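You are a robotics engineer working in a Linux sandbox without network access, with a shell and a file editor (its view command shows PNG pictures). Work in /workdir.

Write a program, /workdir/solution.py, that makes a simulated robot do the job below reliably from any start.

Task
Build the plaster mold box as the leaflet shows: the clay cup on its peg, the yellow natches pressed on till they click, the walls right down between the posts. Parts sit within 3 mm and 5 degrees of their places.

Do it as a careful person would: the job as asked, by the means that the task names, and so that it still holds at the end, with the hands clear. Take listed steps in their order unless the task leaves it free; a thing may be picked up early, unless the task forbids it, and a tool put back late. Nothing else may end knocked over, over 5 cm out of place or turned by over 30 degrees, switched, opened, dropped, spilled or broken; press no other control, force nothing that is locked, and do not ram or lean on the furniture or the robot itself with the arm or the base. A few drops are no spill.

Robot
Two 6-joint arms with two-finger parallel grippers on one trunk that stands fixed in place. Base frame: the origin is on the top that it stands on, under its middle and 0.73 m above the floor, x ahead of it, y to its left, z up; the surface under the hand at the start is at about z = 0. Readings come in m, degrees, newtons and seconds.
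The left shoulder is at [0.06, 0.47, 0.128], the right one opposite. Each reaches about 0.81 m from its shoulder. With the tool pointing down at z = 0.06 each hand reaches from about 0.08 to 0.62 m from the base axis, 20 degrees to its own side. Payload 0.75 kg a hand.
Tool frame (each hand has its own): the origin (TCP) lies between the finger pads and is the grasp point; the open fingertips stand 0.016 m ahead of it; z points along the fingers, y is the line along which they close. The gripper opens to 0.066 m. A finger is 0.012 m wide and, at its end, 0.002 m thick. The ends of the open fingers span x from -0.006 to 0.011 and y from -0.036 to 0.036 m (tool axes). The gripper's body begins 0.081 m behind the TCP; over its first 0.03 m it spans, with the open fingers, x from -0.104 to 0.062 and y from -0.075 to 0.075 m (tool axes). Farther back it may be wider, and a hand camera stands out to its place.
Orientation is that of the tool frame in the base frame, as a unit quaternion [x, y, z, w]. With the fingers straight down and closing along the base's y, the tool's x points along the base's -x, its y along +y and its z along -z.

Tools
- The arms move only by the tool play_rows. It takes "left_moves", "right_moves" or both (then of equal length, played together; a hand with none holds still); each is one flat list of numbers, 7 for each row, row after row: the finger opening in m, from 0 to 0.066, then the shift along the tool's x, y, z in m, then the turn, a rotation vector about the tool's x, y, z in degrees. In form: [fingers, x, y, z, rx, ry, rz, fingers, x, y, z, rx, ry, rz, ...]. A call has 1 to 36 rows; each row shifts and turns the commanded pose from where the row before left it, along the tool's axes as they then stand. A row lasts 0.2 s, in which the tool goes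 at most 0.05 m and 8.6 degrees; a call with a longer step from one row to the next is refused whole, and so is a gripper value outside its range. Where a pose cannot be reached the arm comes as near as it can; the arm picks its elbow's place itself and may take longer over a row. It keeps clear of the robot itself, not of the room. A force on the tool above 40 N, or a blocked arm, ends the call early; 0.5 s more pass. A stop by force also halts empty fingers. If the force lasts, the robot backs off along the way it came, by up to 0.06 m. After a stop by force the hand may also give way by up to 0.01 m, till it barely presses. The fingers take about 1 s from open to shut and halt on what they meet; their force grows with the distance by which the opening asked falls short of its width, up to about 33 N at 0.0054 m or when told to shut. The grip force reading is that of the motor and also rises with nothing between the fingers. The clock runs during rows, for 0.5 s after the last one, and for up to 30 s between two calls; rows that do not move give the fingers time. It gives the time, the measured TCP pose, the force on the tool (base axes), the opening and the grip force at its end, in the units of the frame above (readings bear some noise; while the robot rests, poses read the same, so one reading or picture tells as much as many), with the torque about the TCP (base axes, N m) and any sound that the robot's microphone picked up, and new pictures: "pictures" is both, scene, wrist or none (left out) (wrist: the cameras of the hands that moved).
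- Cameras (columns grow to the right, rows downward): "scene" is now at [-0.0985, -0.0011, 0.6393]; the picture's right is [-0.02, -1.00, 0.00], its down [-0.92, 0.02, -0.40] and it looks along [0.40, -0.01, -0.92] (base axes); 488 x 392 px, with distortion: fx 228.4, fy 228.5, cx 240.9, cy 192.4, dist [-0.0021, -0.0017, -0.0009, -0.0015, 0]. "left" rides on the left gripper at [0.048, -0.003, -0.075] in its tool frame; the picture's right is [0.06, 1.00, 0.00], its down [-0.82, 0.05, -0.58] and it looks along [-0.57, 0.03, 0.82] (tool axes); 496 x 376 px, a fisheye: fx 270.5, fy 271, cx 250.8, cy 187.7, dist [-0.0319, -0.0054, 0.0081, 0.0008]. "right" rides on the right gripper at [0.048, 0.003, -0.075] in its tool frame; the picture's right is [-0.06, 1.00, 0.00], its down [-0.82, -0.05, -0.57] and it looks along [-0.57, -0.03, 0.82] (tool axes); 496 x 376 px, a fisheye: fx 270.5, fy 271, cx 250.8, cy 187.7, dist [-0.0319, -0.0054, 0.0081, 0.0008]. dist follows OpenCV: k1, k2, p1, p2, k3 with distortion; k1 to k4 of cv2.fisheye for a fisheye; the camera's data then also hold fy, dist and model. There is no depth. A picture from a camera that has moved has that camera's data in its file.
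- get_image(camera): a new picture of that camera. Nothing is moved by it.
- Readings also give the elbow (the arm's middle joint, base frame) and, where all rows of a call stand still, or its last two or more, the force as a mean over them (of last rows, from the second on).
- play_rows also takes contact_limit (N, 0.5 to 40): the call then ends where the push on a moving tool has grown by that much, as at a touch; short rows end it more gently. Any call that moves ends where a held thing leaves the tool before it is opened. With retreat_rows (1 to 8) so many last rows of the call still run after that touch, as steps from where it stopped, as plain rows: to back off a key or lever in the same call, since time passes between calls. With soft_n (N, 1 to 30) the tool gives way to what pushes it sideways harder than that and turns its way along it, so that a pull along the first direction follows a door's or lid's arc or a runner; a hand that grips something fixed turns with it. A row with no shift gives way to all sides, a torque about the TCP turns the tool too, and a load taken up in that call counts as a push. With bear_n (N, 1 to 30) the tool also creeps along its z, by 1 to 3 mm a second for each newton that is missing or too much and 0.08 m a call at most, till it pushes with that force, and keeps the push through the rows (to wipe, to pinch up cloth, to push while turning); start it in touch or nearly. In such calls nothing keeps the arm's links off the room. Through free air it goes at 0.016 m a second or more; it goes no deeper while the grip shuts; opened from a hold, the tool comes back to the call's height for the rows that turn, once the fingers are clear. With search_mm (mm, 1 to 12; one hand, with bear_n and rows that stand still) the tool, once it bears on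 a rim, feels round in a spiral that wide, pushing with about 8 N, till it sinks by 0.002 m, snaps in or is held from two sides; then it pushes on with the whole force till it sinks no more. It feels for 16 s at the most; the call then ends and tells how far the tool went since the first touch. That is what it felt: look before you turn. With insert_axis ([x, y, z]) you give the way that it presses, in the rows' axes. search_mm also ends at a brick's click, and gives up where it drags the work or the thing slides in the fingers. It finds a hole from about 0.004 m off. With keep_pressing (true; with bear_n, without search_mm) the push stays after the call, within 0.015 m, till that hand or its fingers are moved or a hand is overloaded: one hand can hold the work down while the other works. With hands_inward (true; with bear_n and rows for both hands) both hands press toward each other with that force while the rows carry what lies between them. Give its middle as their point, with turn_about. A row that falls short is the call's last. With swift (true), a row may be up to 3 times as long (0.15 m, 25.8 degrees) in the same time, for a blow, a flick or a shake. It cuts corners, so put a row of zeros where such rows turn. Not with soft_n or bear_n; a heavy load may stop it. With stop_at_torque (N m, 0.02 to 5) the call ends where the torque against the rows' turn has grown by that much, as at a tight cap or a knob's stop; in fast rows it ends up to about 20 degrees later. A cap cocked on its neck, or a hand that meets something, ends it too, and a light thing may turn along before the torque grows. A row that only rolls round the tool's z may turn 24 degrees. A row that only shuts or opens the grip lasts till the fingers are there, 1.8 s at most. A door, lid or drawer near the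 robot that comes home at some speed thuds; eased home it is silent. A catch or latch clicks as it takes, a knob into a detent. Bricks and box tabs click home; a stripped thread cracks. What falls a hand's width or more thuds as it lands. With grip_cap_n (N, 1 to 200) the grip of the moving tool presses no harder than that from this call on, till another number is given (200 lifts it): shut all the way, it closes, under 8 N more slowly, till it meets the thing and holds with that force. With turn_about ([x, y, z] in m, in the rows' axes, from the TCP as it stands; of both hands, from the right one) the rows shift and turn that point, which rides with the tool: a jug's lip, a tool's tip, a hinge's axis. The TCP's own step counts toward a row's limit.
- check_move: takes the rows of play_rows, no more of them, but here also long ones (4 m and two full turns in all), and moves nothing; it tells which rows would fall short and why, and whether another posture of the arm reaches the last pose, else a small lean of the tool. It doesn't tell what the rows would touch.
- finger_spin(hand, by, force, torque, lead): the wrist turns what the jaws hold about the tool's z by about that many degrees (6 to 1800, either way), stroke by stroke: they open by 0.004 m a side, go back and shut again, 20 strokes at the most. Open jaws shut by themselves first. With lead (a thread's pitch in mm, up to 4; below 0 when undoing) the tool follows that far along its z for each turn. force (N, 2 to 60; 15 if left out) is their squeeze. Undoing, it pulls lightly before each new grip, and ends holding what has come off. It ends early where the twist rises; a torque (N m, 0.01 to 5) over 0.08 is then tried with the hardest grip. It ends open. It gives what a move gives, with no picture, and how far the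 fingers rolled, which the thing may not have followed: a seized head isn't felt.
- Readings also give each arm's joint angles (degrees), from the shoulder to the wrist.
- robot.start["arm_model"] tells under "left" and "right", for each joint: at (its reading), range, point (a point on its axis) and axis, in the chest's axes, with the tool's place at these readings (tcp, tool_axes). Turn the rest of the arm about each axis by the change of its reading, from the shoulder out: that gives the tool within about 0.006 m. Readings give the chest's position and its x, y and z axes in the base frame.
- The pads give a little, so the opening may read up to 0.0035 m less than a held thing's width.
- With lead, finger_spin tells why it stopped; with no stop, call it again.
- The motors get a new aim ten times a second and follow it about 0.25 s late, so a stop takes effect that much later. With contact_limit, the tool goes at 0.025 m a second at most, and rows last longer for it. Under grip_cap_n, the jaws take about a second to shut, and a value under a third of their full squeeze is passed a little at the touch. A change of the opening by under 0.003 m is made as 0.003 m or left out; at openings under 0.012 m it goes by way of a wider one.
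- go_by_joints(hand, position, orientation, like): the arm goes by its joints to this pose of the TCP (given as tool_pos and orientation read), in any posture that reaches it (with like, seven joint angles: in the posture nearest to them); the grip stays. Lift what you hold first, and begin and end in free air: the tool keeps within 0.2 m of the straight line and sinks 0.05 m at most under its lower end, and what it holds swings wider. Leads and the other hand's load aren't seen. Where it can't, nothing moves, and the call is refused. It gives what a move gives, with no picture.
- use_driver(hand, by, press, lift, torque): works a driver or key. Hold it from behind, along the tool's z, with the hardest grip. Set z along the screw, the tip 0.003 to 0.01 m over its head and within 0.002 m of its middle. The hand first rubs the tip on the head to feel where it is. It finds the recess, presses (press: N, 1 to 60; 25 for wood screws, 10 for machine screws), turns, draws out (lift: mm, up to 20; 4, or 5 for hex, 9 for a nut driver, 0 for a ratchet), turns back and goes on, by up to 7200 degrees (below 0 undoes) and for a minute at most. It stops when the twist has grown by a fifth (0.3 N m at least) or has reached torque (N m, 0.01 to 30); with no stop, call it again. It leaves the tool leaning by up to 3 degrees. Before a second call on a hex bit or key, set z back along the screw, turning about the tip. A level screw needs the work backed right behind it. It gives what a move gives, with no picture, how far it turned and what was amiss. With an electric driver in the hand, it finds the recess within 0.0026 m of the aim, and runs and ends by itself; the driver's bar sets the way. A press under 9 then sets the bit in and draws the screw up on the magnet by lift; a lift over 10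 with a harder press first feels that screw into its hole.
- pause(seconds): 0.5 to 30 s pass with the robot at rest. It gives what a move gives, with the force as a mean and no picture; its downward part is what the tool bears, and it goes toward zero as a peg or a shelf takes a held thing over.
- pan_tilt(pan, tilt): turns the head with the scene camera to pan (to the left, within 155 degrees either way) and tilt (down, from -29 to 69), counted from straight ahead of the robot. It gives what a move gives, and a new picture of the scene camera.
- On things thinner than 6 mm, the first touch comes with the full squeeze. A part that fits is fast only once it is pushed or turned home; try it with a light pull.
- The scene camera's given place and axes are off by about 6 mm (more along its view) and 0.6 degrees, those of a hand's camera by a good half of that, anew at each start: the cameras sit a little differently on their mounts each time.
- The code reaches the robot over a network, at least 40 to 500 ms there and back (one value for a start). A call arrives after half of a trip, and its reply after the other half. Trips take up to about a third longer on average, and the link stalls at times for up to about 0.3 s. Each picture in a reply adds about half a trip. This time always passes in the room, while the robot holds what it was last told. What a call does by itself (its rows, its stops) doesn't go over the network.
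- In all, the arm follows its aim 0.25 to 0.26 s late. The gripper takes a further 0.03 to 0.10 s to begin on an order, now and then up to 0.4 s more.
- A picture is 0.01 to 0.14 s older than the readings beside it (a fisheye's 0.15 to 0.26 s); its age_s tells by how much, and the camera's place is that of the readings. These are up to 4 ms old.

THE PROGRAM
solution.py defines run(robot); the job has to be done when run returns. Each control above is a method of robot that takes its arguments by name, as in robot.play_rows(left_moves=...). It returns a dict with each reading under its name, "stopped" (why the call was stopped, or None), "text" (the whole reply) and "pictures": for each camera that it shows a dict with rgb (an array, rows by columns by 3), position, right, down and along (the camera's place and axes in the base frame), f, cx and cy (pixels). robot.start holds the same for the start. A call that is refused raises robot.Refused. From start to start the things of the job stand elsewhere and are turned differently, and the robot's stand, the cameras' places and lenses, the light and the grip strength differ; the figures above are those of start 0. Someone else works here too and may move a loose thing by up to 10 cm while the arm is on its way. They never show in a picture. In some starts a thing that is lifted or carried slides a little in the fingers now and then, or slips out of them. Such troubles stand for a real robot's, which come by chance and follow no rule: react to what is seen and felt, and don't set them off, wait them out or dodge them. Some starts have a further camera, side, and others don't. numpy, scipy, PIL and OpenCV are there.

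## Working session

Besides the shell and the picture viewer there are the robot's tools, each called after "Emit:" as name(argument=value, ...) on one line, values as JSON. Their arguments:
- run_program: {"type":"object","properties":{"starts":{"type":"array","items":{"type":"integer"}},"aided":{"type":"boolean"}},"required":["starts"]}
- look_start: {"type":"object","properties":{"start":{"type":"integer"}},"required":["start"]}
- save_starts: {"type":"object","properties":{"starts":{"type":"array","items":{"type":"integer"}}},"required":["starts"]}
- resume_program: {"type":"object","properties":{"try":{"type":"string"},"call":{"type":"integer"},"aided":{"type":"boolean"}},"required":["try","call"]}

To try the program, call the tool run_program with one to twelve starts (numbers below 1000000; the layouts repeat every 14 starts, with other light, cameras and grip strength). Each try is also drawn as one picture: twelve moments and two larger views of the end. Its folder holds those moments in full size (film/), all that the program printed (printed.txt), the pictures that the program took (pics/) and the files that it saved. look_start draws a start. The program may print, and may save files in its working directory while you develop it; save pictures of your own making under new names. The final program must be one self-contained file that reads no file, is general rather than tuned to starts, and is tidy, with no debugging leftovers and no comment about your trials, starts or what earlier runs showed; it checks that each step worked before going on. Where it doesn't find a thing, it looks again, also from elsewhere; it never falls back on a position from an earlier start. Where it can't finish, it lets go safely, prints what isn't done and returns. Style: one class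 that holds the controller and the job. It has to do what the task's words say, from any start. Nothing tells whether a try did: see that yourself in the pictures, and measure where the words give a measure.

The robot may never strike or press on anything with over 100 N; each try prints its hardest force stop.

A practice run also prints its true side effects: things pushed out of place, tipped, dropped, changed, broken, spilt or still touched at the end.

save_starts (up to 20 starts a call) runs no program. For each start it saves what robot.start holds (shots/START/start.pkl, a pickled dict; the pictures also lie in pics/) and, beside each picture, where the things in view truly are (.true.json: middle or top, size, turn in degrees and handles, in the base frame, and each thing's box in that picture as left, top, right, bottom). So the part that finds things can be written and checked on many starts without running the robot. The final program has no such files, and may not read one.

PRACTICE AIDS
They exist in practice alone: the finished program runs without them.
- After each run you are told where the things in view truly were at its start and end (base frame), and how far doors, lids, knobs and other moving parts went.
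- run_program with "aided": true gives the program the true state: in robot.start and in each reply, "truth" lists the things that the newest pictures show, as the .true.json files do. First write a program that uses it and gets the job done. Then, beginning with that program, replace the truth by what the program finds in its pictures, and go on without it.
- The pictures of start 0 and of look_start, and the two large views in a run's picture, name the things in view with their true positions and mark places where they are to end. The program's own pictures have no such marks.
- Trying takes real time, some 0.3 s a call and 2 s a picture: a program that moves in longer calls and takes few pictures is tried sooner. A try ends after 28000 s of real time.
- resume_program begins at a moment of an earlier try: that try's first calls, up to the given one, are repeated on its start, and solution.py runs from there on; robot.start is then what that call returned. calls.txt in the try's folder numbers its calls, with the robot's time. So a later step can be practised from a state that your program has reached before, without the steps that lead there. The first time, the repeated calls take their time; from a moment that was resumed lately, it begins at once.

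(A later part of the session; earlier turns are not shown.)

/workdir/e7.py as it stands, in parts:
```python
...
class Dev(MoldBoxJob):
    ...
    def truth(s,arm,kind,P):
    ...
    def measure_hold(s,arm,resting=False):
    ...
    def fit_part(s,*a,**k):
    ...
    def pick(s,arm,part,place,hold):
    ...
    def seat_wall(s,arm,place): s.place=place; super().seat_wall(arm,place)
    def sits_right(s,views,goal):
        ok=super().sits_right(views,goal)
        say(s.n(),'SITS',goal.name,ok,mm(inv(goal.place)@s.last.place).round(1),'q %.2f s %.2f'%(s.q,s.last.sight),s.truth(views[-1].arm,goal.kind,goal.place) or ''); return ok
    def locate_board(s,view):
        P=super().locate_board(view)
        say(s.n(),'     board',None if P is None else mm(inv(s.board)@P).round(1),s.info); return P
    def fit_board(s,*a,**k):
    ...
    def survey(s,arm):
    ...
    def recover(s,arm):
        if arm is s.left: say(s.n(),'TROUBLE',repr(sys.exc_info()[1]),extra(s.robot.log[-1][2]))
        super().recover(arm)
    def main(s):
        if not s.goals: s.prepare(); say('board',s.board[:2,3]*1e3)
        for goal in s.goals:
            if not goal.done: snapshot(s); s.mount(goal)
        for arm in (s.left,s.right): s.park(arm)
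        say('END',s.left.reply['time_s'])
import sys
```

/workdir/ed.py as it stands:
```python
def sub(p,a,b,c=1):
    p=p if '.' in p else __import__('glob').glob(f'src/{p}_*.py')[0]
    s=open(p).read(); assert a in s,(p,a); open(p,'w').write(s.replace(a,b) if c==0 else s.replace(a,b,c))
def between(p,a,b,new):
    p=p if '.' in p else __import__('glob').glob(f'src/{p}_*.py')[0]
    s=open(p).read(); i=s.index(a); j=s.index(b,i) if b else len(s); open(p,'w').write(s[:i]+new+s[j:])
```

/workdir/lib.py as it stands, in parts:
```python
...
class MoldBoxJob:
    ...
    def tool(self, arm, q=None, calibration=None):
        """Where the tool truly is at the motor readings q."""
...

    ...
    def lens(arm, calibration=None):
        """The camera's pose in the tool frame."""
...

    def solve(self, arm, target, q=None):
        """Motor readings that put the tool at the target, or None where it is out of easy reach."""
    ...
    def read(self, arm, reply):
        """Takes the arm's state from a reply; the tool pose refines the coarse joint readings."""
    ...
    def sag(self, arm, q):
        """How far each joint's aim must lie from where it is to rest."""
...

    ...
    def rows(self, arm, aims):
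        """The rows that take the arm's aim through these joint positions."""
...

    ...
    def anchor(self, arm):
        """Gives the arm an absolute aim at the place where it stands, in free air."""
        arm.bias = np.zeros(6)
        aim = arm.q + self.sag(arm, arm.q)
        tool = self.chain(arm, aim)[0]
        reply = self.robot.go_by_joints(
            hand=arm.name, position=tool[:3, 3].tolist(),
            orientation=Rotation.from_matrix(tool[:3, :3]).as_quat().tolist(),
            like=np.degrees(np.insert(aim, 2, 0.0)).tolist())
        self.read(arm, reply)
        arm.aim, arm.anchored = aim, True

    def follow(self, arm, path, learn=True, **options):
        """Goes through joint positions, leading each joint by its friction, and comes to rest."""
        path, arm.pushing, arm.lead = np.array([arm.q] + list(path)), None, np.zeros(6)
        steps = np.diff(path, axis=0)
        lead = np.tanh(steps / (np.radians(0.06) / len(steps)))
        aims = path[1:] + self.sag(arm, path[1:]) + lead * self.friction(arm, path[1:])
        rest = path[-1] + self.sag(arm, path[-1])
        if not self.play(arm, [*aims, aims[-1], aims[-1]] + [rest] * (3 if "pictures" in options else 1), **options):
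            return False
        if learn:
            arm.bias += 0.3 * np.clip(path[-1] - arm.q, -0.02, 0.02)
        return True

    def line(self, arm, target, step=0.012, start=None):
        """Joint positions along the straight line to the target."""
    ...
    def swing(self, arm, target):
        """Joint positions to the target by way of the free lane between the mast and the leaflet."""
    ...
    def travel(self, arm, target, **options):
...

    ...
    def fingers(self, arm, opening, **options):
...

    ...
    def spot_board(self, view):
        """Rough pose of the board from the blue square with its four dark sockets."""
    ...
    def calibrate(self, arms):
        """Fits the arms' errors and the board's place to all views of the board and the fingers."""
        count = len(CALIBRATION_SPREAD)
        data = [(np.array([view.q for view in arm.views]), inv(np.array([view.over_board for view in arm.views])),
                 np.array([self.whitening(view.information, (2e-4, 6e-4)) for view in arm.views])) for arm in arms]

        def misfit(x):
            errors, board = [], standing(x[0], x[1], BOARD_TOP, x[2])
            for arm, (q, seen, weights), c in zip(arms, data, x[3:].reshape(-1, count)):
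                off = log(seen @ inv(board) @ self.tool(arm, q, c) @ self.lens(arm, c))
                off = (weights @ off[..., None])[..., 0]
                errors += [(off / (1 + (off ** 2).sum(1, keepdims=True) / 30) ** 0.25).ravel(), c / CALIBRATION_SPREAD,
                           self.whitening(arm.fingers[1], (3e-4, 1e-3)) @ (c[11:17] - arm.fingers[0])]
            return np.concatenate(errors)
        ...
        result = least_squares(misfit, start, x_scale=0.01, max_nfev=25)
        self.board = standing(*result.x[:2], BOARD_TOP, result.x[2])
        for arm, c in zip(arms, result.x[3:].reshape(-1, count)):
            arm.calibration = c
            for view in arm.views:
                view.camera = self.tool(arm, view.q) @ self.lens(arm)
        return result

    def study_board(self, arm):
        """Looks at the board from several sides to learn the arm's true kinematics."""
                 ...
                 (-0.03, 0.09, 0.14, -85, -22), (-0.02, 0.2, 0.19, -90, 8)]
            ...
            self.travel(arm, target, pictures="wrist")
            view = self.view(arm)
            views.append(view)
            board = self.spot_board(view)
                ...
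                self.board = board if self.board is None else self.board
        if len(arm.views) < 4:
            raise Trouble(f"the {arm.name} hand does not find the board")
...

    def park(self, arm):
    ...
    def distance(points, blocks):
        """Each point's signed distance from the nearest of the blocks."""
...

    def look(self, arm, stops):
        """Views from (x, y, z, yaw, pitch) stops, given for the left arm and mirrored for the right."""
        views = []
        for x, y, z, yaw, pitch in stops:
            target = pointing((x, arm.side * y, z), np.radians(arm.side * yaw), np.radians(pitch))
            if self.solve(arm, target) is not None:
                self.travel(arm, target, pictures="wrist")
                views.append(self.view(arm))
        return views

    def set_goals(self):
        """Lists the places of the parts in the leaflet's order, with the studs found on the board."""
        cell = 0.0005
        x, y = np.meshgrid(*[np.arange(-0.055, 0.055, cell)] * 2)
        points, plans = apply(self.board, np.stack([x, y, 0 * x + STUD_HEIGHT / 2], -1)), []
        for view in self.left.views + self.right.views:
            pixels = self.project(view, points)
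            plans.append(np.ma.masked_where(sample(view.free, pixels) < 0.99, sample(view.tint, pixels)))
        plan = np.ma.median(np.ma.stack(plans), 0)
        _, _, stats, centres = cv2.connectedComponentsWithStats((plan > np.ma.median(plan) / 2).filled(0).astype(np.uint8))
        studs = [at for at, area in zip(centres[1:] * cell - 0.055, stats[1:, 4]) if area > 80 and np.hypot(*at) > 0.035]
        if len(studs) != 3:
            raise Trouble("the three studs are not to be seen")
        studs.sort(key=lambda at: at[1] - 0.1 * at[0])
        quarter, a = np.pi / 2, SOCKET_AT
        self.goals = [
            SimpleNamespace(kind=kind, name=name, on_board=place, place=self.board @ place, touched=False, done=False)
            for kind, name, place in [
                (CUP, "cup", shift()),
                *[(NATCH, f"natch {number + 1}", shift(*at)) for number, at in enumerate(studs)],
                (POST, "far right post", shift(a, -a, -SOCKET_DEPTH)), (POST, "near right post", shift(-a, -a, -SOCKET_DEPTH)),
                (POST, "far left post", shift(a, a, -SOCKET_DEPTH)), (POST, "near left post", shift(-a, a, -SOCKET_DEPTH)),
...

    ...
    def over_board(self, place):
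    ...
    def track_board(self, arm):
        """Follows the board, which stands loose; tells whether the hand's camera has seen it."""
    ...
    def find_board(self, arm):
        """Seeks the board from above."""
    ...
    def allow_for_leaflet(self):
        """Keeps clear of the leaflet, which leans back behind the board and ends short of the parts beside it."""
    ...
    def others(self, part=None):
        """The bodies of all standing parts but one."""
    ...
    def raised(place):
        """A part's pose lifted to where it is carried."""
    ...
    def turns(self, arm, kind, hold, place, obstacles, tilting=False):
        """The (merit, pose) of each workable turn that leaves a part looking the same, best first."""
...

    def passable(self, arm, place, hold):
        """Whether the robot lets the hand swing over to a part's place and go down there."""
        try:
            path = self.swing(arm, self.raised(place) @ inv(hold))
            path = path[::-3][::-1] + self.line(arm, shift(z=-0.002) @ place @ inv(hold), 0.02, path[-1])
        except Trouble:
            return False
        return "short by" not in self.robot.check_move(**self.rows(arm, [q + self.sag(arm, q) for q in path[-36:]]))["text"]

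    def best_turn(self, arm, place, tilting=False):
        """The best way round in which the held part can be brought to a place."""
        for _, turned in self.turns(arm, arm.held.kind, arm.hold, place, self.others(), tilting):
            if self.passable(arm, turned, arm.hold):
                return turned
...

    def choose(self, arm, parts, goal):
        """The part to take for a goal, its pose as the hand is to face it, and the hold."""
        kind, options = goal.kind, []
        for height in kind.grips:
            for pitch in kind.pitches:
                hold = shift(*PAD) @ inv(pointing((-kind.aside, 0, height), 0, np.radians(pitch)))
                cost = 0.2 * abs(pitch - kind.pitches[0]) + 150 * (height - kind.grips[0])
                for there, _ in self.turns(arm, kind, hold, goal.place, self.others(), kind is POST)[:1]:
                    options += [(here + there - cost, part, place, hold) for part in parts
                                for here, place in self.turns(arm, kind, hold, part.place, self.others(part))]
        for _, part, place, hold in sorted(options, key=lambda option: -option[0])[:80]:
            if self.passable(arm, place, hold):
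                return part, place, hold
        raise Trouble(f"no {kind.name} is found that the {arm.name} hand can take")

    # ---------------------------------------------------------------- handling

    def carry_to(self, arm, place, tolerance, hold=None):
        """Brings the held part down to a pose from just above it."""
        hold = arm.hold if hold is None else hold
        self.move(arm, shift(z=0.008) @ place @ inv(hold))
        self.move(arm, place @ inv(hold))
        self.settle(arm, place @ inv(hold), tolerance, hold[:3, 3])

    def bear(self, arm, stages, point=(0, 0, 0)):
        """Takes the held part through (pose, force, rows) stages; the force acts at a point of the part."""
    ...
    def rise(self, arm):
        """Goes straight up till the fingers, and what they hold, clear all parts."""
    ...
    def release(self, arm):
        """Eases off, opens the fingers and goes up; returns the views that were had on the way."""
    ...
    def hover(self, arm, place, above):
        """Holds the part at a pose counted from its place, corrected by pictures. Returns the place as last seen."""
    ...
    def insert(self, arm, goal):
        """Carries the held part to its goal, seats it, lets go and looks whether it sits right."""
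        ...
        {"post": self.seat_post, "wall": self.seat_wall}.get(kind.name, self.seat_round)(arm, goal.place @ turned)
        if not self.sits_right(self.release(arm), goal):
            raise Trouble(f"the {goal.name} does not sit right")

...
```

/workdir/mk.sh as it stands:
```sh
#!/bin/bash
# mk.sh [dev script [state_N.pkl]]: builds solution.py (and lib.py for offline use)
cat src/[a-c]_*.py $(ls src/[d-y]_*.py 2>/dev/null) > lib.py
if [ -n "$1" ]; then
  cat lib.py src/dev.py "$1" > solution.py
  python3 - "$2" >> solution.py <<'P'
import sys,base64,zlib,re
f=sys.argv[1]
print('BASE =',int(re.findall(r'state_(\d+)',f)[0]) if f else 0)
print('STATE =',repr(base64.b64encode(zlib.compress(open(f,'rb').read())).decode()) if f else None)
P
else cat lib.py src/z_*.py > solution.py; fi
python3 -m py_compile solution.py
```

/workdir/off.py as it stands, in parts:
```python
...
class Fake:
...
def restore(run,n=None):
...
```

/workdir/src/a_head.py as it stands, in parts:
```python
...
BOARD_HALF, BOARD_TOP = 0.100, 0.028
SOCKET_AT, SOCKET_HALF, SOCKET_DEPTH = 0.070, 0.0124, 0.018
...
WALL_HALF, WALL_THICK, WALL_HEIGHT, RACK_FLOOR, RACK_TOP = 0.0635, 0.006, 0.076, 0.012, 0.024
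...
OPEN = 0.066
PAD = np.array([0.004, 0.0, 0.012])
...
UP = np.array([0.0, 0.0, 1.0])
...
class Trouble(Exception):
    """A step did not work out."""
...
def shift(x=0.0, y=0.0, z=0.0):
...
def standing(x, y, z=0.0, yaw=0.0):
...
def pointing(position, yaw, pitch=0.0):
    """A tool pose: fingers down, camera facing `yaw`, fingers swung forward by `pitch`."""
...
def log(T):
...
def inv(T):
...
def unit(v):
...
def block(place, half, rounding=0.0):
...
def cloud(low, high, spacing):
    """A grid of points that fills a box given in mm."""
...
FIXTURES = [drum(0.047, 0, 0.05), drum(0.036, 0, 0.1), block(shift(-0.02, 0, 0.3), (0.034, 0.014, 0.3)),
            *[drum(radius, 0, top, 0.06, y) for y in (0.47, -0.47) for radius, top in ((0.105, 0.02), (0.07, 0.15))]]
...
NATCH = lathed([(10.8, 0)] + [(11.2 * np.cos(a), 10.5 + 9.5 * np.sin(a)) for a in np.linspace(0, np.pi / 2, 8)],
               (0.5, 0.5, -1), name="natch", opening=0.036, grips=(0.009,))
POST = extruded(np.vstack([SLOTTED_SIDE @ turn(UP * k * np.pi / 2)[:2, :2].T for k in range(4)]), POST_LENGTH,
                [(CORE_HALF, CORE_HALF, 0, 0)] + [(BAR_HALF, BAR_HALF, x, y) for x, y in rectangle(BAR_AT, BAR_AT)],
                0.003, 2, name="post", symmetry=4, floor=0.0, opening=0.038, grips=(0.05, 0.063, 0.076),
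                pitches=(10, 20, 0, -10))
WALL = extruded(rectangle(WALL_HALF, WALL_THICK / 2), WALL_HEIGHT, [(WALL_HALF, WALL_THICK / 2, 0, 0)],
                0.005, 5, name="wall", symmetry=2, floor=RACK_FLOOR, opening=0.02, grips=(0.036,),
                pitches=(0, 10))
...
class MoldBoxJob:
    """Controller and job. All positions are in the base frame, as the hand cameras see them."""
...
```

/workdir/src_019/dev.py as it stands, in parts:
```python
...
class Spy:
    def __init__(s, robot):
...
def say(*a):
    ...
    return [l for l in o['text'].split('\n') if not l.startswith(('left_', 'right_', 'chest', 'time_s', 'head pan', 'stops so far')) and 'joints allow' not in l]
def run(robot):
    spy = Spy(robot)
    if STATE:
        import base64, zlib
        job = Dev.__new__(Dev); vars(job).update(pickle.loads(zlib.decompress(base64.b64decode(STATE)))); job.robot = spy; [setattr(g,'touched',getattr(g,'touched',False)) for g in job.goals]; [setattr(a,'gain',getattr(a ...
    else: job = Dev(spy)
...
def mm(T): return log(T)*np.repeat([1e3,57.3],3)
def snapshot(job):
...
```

```bash
cd /workdir && cat > /tmp/ed2.py <<'E'
import sys; sys.path.insert(0,'/workdir')
from ed import *
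# anchor tolerates a refusal
between('b','        reply = self.robot.go_by_joints(','    def follow(','''        try:
            self.read(arm, self.robot.go_by_joints(
                hand=arm.name, position=tool[:3, 3].tolist(),
                orientation=Rotation.from_matrix(tool[:3, :3]).as_quat().tolist(),
                like=np.degrees(np.insert(aim, 2, 0.0)).tolist()))
        except self.robot.Refused:
            return
        arm.aim, arm.anchored = aim, True

''')
# study_board through look
between('c','    def study_board(','        if len(arm.views) < 4:','''    def look(self, arm, stops):
        """Views from (x, y, z, yaw, pitch) stops, given for the left arm and mirrored for the right."""
        views = []
        for x, y, z, yaw, pitch in stops:
            target = pointing((x, arm.side * y, z), np.radians(arm.side * yaw), np.radians(pitch))
            if self.solve(arm, target) is None:
                continue
            if self.follow(arm, self.swing(arm, target), pictures="wrist"):
                views.append(self.view(arm))
            else:
                self.anchor(arm)
        return views

    def study_board(self, arm, higher):
        """Looks at the board from several sides to learn the arm's true kinematics."""
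        stops = [(0.0, 0.12, 0.21, -90, -12), (0.02, 0.06, 0.19, -50, -8), (0.0, 0.02, 0.14, -90, 0),
                 (0.01, -0.04, 0.15, -80, 14), (0.03, 0.03, 0.18, -150, -12), (-0.02, 0.02, 0.17, -5, -12),
                 (-0.03, 0.09, 0.14, -85, -22), (-0.02, 0.2, 0.19, -90, 8)]
        centre, views, arm.views = (0.175, 0.0), [], []
        for x, y, z, yaw, pitch in stops:
            for view in self.look(arm, [(centre[0] + x, arm.side * centre[1] + y, z + higher, yaw, pitch)]):
                views.append(view)
                board = self.spot_board(view)
                if board is None:
                    continue
                seen = self.fit_board(view, board, (12, 8, 5, 3, 2, 2), np.repeat([0.02, 0.1], 3), view.camera)
                view.over_board, view.information = inv(seen.place) @ view.camera, seen.information
                if seen.fitting > 70:
                    arm.views.append(view)
                    centre, self.board = board[:2, 3], board
''')
between('e','    def look(','    def set_goals','')
sub('e','touched=False, done=False)','touched=False,\n                            clicked=False, done=False)')
between('e','    def passable(','    def best_turn','''    def passable(self, arm, place, hold):
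        """Whether the robot's body lets the hand swing over to a part's place and go down there, with room to spare."""
        to_body = min(-place[:2, 3], (arm.points[0] - place[:3, 3])[:2], key=np.linalg.norm)
        place = shift(*(0.004 * unit(to_body)), -0.002) @ place
        try:
            path = self.swing(arm, self.raised(place) @ inv(hold))
            path = path[::-3][::-1] + self.line(arm, place @ inv(hold), start=path[-1])
            reply = self.robot.check_move(**self.rows(arm, [q + self.sag(arm, q) for q in path[-36:]]))
        except (Trouble, self.robot.Refused):
            return False
        return "short by" not in reply["text"]

''')
between('e','    def choose(','','''    def choose(self, arm, parts, goal):
        """The part to take for a goal, its pose as the hand is to face it, and the hold; None if there is no way.

        A long part is taken so near to one end that the camera sees past that end."""
        kind, options = goal.kind, []
        aside = max(kind.half[0] + PAD[0] + 0.008 - self.lens(arm)[0, 3], 0)
        for height in kind.grips:
            for pitch in kind.pitches:
                hold = shift(*PAD) @ inv(pointing((-aside, 0, height), 0, np.radians(pitch)))
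                cost = 0.2 * abs(pitch - kind.pitches[0]) + 150 * (height - kind.grips[0])
                for there, _ in self.turns(arm, kind, hold, goal.place, self.others(), kind is POST)[:1]:
                    options += [(here + there - cost, part, place, hold) for part in parts
                                for here, place in self.turns(arm, kind, hold, part.place, self.others(part))]
        for _, part, place, hold in sorted(options, key=lambda option: -option[0])[:100]:
            if self.passable(arm, place, hold):
                return part, place, hold
        return None

    def free_spot(self, arm):
        """A pose on the table on the arm's side, as far as can be from everything that stands there."""
        spots = cloud((140, 170, 40), (300, 360, 40), 20) * (1, arm.side, 1)
        board = block(self.board, (BOARD_HALF, BOARD_HALF, 0.1))
        room = self.distance(spots, self.others() + FIXTURES + self.leaflet + [board])
        return shift(*spots[room.argmax(), :2])
''')
sub('f','''        view = self.view(arm)
        for other in self.loose:''','''        if part.kind is WALL and self.over_board(place):
            on_board = inv(self.board) @ place
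            if not self.track_board(arm):
                raise Trouble("the posts are no longer where they were")
            return self.board @ on_board
        view = self.view(arm)
        for other in self.loose:''')
sub('f','''        if not self.sits_right(self.release(arm), goal):
''','''        goal.clicked = kind is NATCH
        if not self.sits_right(self.seen_at(self.release(arm), goal), goal):
''')
between('f','    def sits_right(','','''    def seen_at(self, views, goal):
        """The part that the views show in a goal's seat, or standing too high in it; None if there is none."""
        for view in views:
            seen = self.locate_board(view)
            view.camera = view.camera if seen is None else self.board @ inv(seen) @ view.camera
        board = block(self.board @ shift(z=-BOARD_TOP / 2), (BOARD_HALF, BOARD_HALF, BOARD_TOP / 2))
        screens = self.others(goal) + [board] * (goal.kind is POST)
        spread = np.repeat([0.003, 0.05 if goal.kind.symmetry else 1e-5], 3)
        for high in np.arange(0, WALL_HEIGHT if goal.kind is WALL else SOCKET_DEPTH + 0.001, 0.006):
            seen = self.fit_part(views, goal.kind, goal.place @ shift(z=high), spread, screens=screens)
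            if seen.quality > (0.75 if high else 0.55):
                return seen
        return None

    @staticmethod
    def sits_right(part, goal):
        if part is None:
            return False
        off = log(inv(goal.place) @ part.place)
        return goal.clicked or (np.linalg.norm(off[:3]) < 0.003 and np.linalg.norm(off[3:]) < np.radians(5))

    def inspect(self, goal):
        """Looks from two sides for a part at the goal."""
        arm = self.use(self.arm_for(goal))
        self.fingers(arm, OPEN)
        x, y = goal.place[0, 3], arm.side * goal.place[1, 3]
        views = self.look(arm, [(x - 0.02, y + 0.04, 0.2, -75, 0), (x + 0.01, y + 0.07, 0.2, -105, 5)])
        if not self.track_board(arm):
            self.find_board(arm)
        return self.seen_at(views, goal)

    # ---------------------------------------------------------------- the job

    def arm_for(self, goal):
        return self.right if goal.kind is WALL and goal.name != "left wall" else self.left

    def use(self, arm):
        """Makes room for an arm by parking the other."""
        other = self.right if arm is self.left else self.left
        if other.side * self.tool(other)[1, 3] < 0.3:
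            self.park(other)
        return arm

    def prepare(self):
        """Learns the arms' errors and the board's place, and finds the first parts."""
        arms = self.right, self.left
        for arm in arms:
            self.anchor(arm)
            self.park(arm)
        for higher in (0.0, 0.03, 0.06):
            try:
                for arm in arms:
                    self.study_board(self.use(arm), higher)
                self.calibrate(arms)
                self.set_goals()
                break
            except Trouble as trouble:
                print(f"Looking again: {trouble}.")
        else:
            raise Trouble("the board cannot be made out")
        self.survey(self.left)
        self.allow_for_leaflet()

    def make_room(self, arm, parts):
        """Stands a post that is in the way of taking these parts somewhere else."""
        near = [(self.gap(part, post), post) for part in parts for post in self.loose
                if post.kind is POST and part.kind is not POST]
        gap, post = min(near, key=lambda pair: pair[0], default=(np.inf, None))
        spot = SimpleNamespace(kind=POST, place=self.free_spot(arm))
        choice = self.choose(arm, [post], spot) if gap < 0.12 else None
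        if choice:
            self.pick(arm, *choice)
            self.set_down(arm, spot.place)

    def bring(self, goal, part=None):
        """Takes that part, or else the handiest loose one, and seats it at the goal."""
        arm = self.use(self.arm_for(goal))
        if not (part or arm.surveyed):
            self.survey(arm)
        parts = [part] if part else [other for other in self.loose if other.kind is goal.kind]
        choice = self.choose(arm, parts, goal)
        if choice is None:
            self.make_room(arm, parts)
            raise Trouble(f"no {goal.kind.name} is found that the {arm.name} hand can take")
        self.pick(arm, *choice)
        self.insert(arm, goal)

    def relay(self, goal):
        """The left wall's place is beyond the right arm, which hands a wall over by standing it in the far slots."""
        station = next(other for other in self.goals if other.name == "far wall")
        self.fill(station)
        self.bring(goal, SimpleNamespace(kind=WALL, place=station.place))
        station.touched = False

    def fill(self, goal):
        """Sees to it that a part sits right at the goal, where an earlier attempt may have left one."""
        part = self.inspect(goal) if goal.touched else None
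        if part is None and goal.name == "left wall":
            self.relay(goal)
        elif not self.sits_right(part, goal):
            self.bring(goal, part)

    def set_down(self, arm, place):
        """Stands the held part on the table, in the rack or between two posts."""
        self.rise(arm)
        self.measure_hold(arm)
        place = self.best_turn(arm, place)
        self.travel(arm, self.raised(place) @ inv(arm.hold))
        if arm.held.kind is WALL and place[2, 3] > RACK_FLOOR / 2:
            self.seat_wall(arm, place)
        else:
            self.hover(arm, place, shift(z=0.004))
            self.bear(arm, [(place, -2 * UP, 4)])
        self.release(arm)

    def recover(self, arm):
        """Gets the hand empty and clear after a step has failed; a part goes back, or else to a free spot."""
        arm.surveyed = False
        for attempt in range(3):
            try:
                if arm.held:
                    stood_well = arm.held.kind is WALL or not self.over_board(arm.held.place)
                    self.set_down(arm, arm.held.place if stood_well and not attempt else self.free_spot(arm))
                elif arm.opening == 0:
                    self.fingers(arm, min(arm.width + 0.012, OPEN))
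                return self.rise(arm)
            except Trouble:
                continue
        raise Trouble(f"the {arm.name} hand cannot get clear")

    def mount(self, goal):
        for attempt in range(6):
            self.retrying = attempt > 0
            try:
                self.fill(goal)
                goal.done = True
                return
            except Trouble as trouble:
                print(f"Another attempt at the {goal.name}: {trouble}.")
                for arm in (self.left, self.right):
                    self.recover(arm)
        raise Trouble(f"the {goal.name} could not be put in place")

    def check_box(self):
        """Looks the finished box over; a wall that has come up is seated again."""
        arm = self.use(self.right)
        self.fingers(arm, OPEN)
        x, y = self.board[0, 3], -self.board[1, 3]
        views = self.look(arm, [(x, y + 0.03, 0.21, -90, 0), (x, y + 0.07, 0.21, -60, -10), (x, y + 0.1, 0.21, -115, 0)])
        for goal in self.goals:
            goal.done = self.sits_right(self.seen_at(views, goal), goal) or self.sits_right(self.inspect(goal), goal)
            if goal.kind is WALL and not goal.done:
                self.mount(goal)

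    def withdraw(self, arm):
        try:
            self.recover(arm)
            self.park(arm)
        except (Trouble, self.robot.Refused) as trouble:
            print(f"The {arm.name} hand is not clear: {trouble}.")

    def run(self):
        try:
            self.prepare()
            for goal in self.goals:
                self.mount(goal)
            self.check_box()
        except (Trouble, self.robot.Refused) as trouble:
            print(f"Giving up: {trouble}.")
        for arm in sorted((self.left, self.right), key=lambda arm: arm.side * self.tool(arm)[1, 3]):
            self.withdraw(arm)
        missing = [goal.name for goal in self.goals if not goal.done] if self.goals else ["all parts"]
        print("Not done: " + ", ".join(missing) + "." if missing else "The mold box is built.")
''')
open('/workdir/src/z_run.py','w').write('''

def run(robot):
    MoldBoxJob(robot).run()
''')
# dev hooks
between('e7.py','    def sits_right(','    def locate_board','''    def seen_at(s,views,goal):
        p=super().seen_at(views,goal)
        say(s.n(),'SITS',goal.name,s.sits_right(p,goal),mm(inv(goal.place)@(p or s.last).place).round(1),'q %.2f s %.2f'%(s.q,s.last.sight),s.truth(views[-1].arm,goal.kind,goal.place) or ''); return p
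    def choose(s,arm,parts,goal):
        n=s.n(); c=super().choose(arm,parts,goal)
        if s.n()-n!=1: say(s.n(),'CHOOSE',goal.kind.name,s.n()-n,'checks',c is not None)
        return c
    def calibrate(s,arms):
        r=super().calibrate(arms); say('CALIB cost %.1f'%r.cost,[len(a.views) for a in arms]); return r
    def mount(s,goal):
        if not goal.done: snapshot(s); super().mount(goal)
    def prepare(s):
        if not s.goals: super().prepare(); say('board',s.board[:2,3]*1e3)
''')
sub('e7.py',"        if arm is s.left: say(s.n(),'TROUBLE'","        if arm is s.left and sys.exc_info()[1]: say(s.n(),'TROUBLE'")
between('e7.py','    def main(s):','import sys','''    def main(s):
        s.run(); say('END',s.left.reply['time_s'],[g.name for g in s.goals if not g.done])
''')
sub('src/dev.py',"[setattr(g,'touched',getattr(g,'touched',False)) for g in job.goals]","[setattr(g,'clicked',getattr(g,'clicked',False)) for g in job.goals]")
E
python3 /tmp/ed2.py && ./mk.sh e7.py && grep -n "put_back\|self.look\|\.aside" src/*.py | cut -c1-120; cat > t45.py <<'E'
from off import *
import glob
for r in sorted(glob.glob('runs/019_start*'))[:6]:
    job,L=restore(r[5:]); job.robot=Fake(L); job.__init__(job.robot)
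    try:
        for a in (job.right,job.left): job.anchor(a); job.park(a)
        for a in (job.right,job.left): job.study_board(a,0); job.park(a)
        res=job.calibrate((job.right,job.left)); print(r,res.cost,len(res.fun),np.sort(np.abs(res.fun))[-3:])
    except Exception as e: print(r,repr(e))
E
python3 t45.py
```

```text
src/c_see.py:217:            for view in self.look(arm, [(centre[0] + x, arm.side * centre[1] + y, z + higher, yaw, pitc
src/e_plan.py:62:            for view in self.look(arm, [stop]):
src/e_plan.py:86:            views += self.look(arm, stops)
src/f_job.py:235:        views = self.look(arm, [(x - 0.02, y + 0.04, 0.2, -75, 0), (x + 0.01, y + 0.07, 0.2, -105, 5)])
src/f_job.py:357:        views = self.look(arm, [(x, y + 0.03, 0.21, -90, 0), (x, y + 0.07, 0.21, -60, -10), (x, y + 0.1
runs/019_start16 21.67596594689123 144 [1.62 1.74 1.98]
runs/019_start17 19.75098776993709 144 [1.24 1.56 1.62]
runs/019_start20 28.213989510852997 144 [1.71 1.74 1.8 ]
runs/019_start21 21.93331778886551 144 [1.21 1.25 1.34]
runs/019_start23 20.624944870582457 150 [1.31 1.39 2.04]
runs/019_start26 22.94671673636956 144 [1.57 1.79 1.81]
```

```bash
cd /workdir && python3 - <<'E'
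from ed import *
sub('c','''        self.board = standing(*result.x[:2], BOARD_TOP, result.x[2])
''','''        if result.cost > 150:
            raise Trouble("the views of the board do not agree")
        self.board = standing(*result.x[:2], BOARD_TOP, result.x[2])
''')
sub('c','''                view.camera = self.tool(arm, view.q) @ self.lens(arm)
        return result
''','''                view.camera = self.tool(arm, view.q) @ self.lens(arm)
''')
between('e7.py','    def calibrate(','    def mount(','')
E
./mk.sh e7.py
```

```text
(no output)
```

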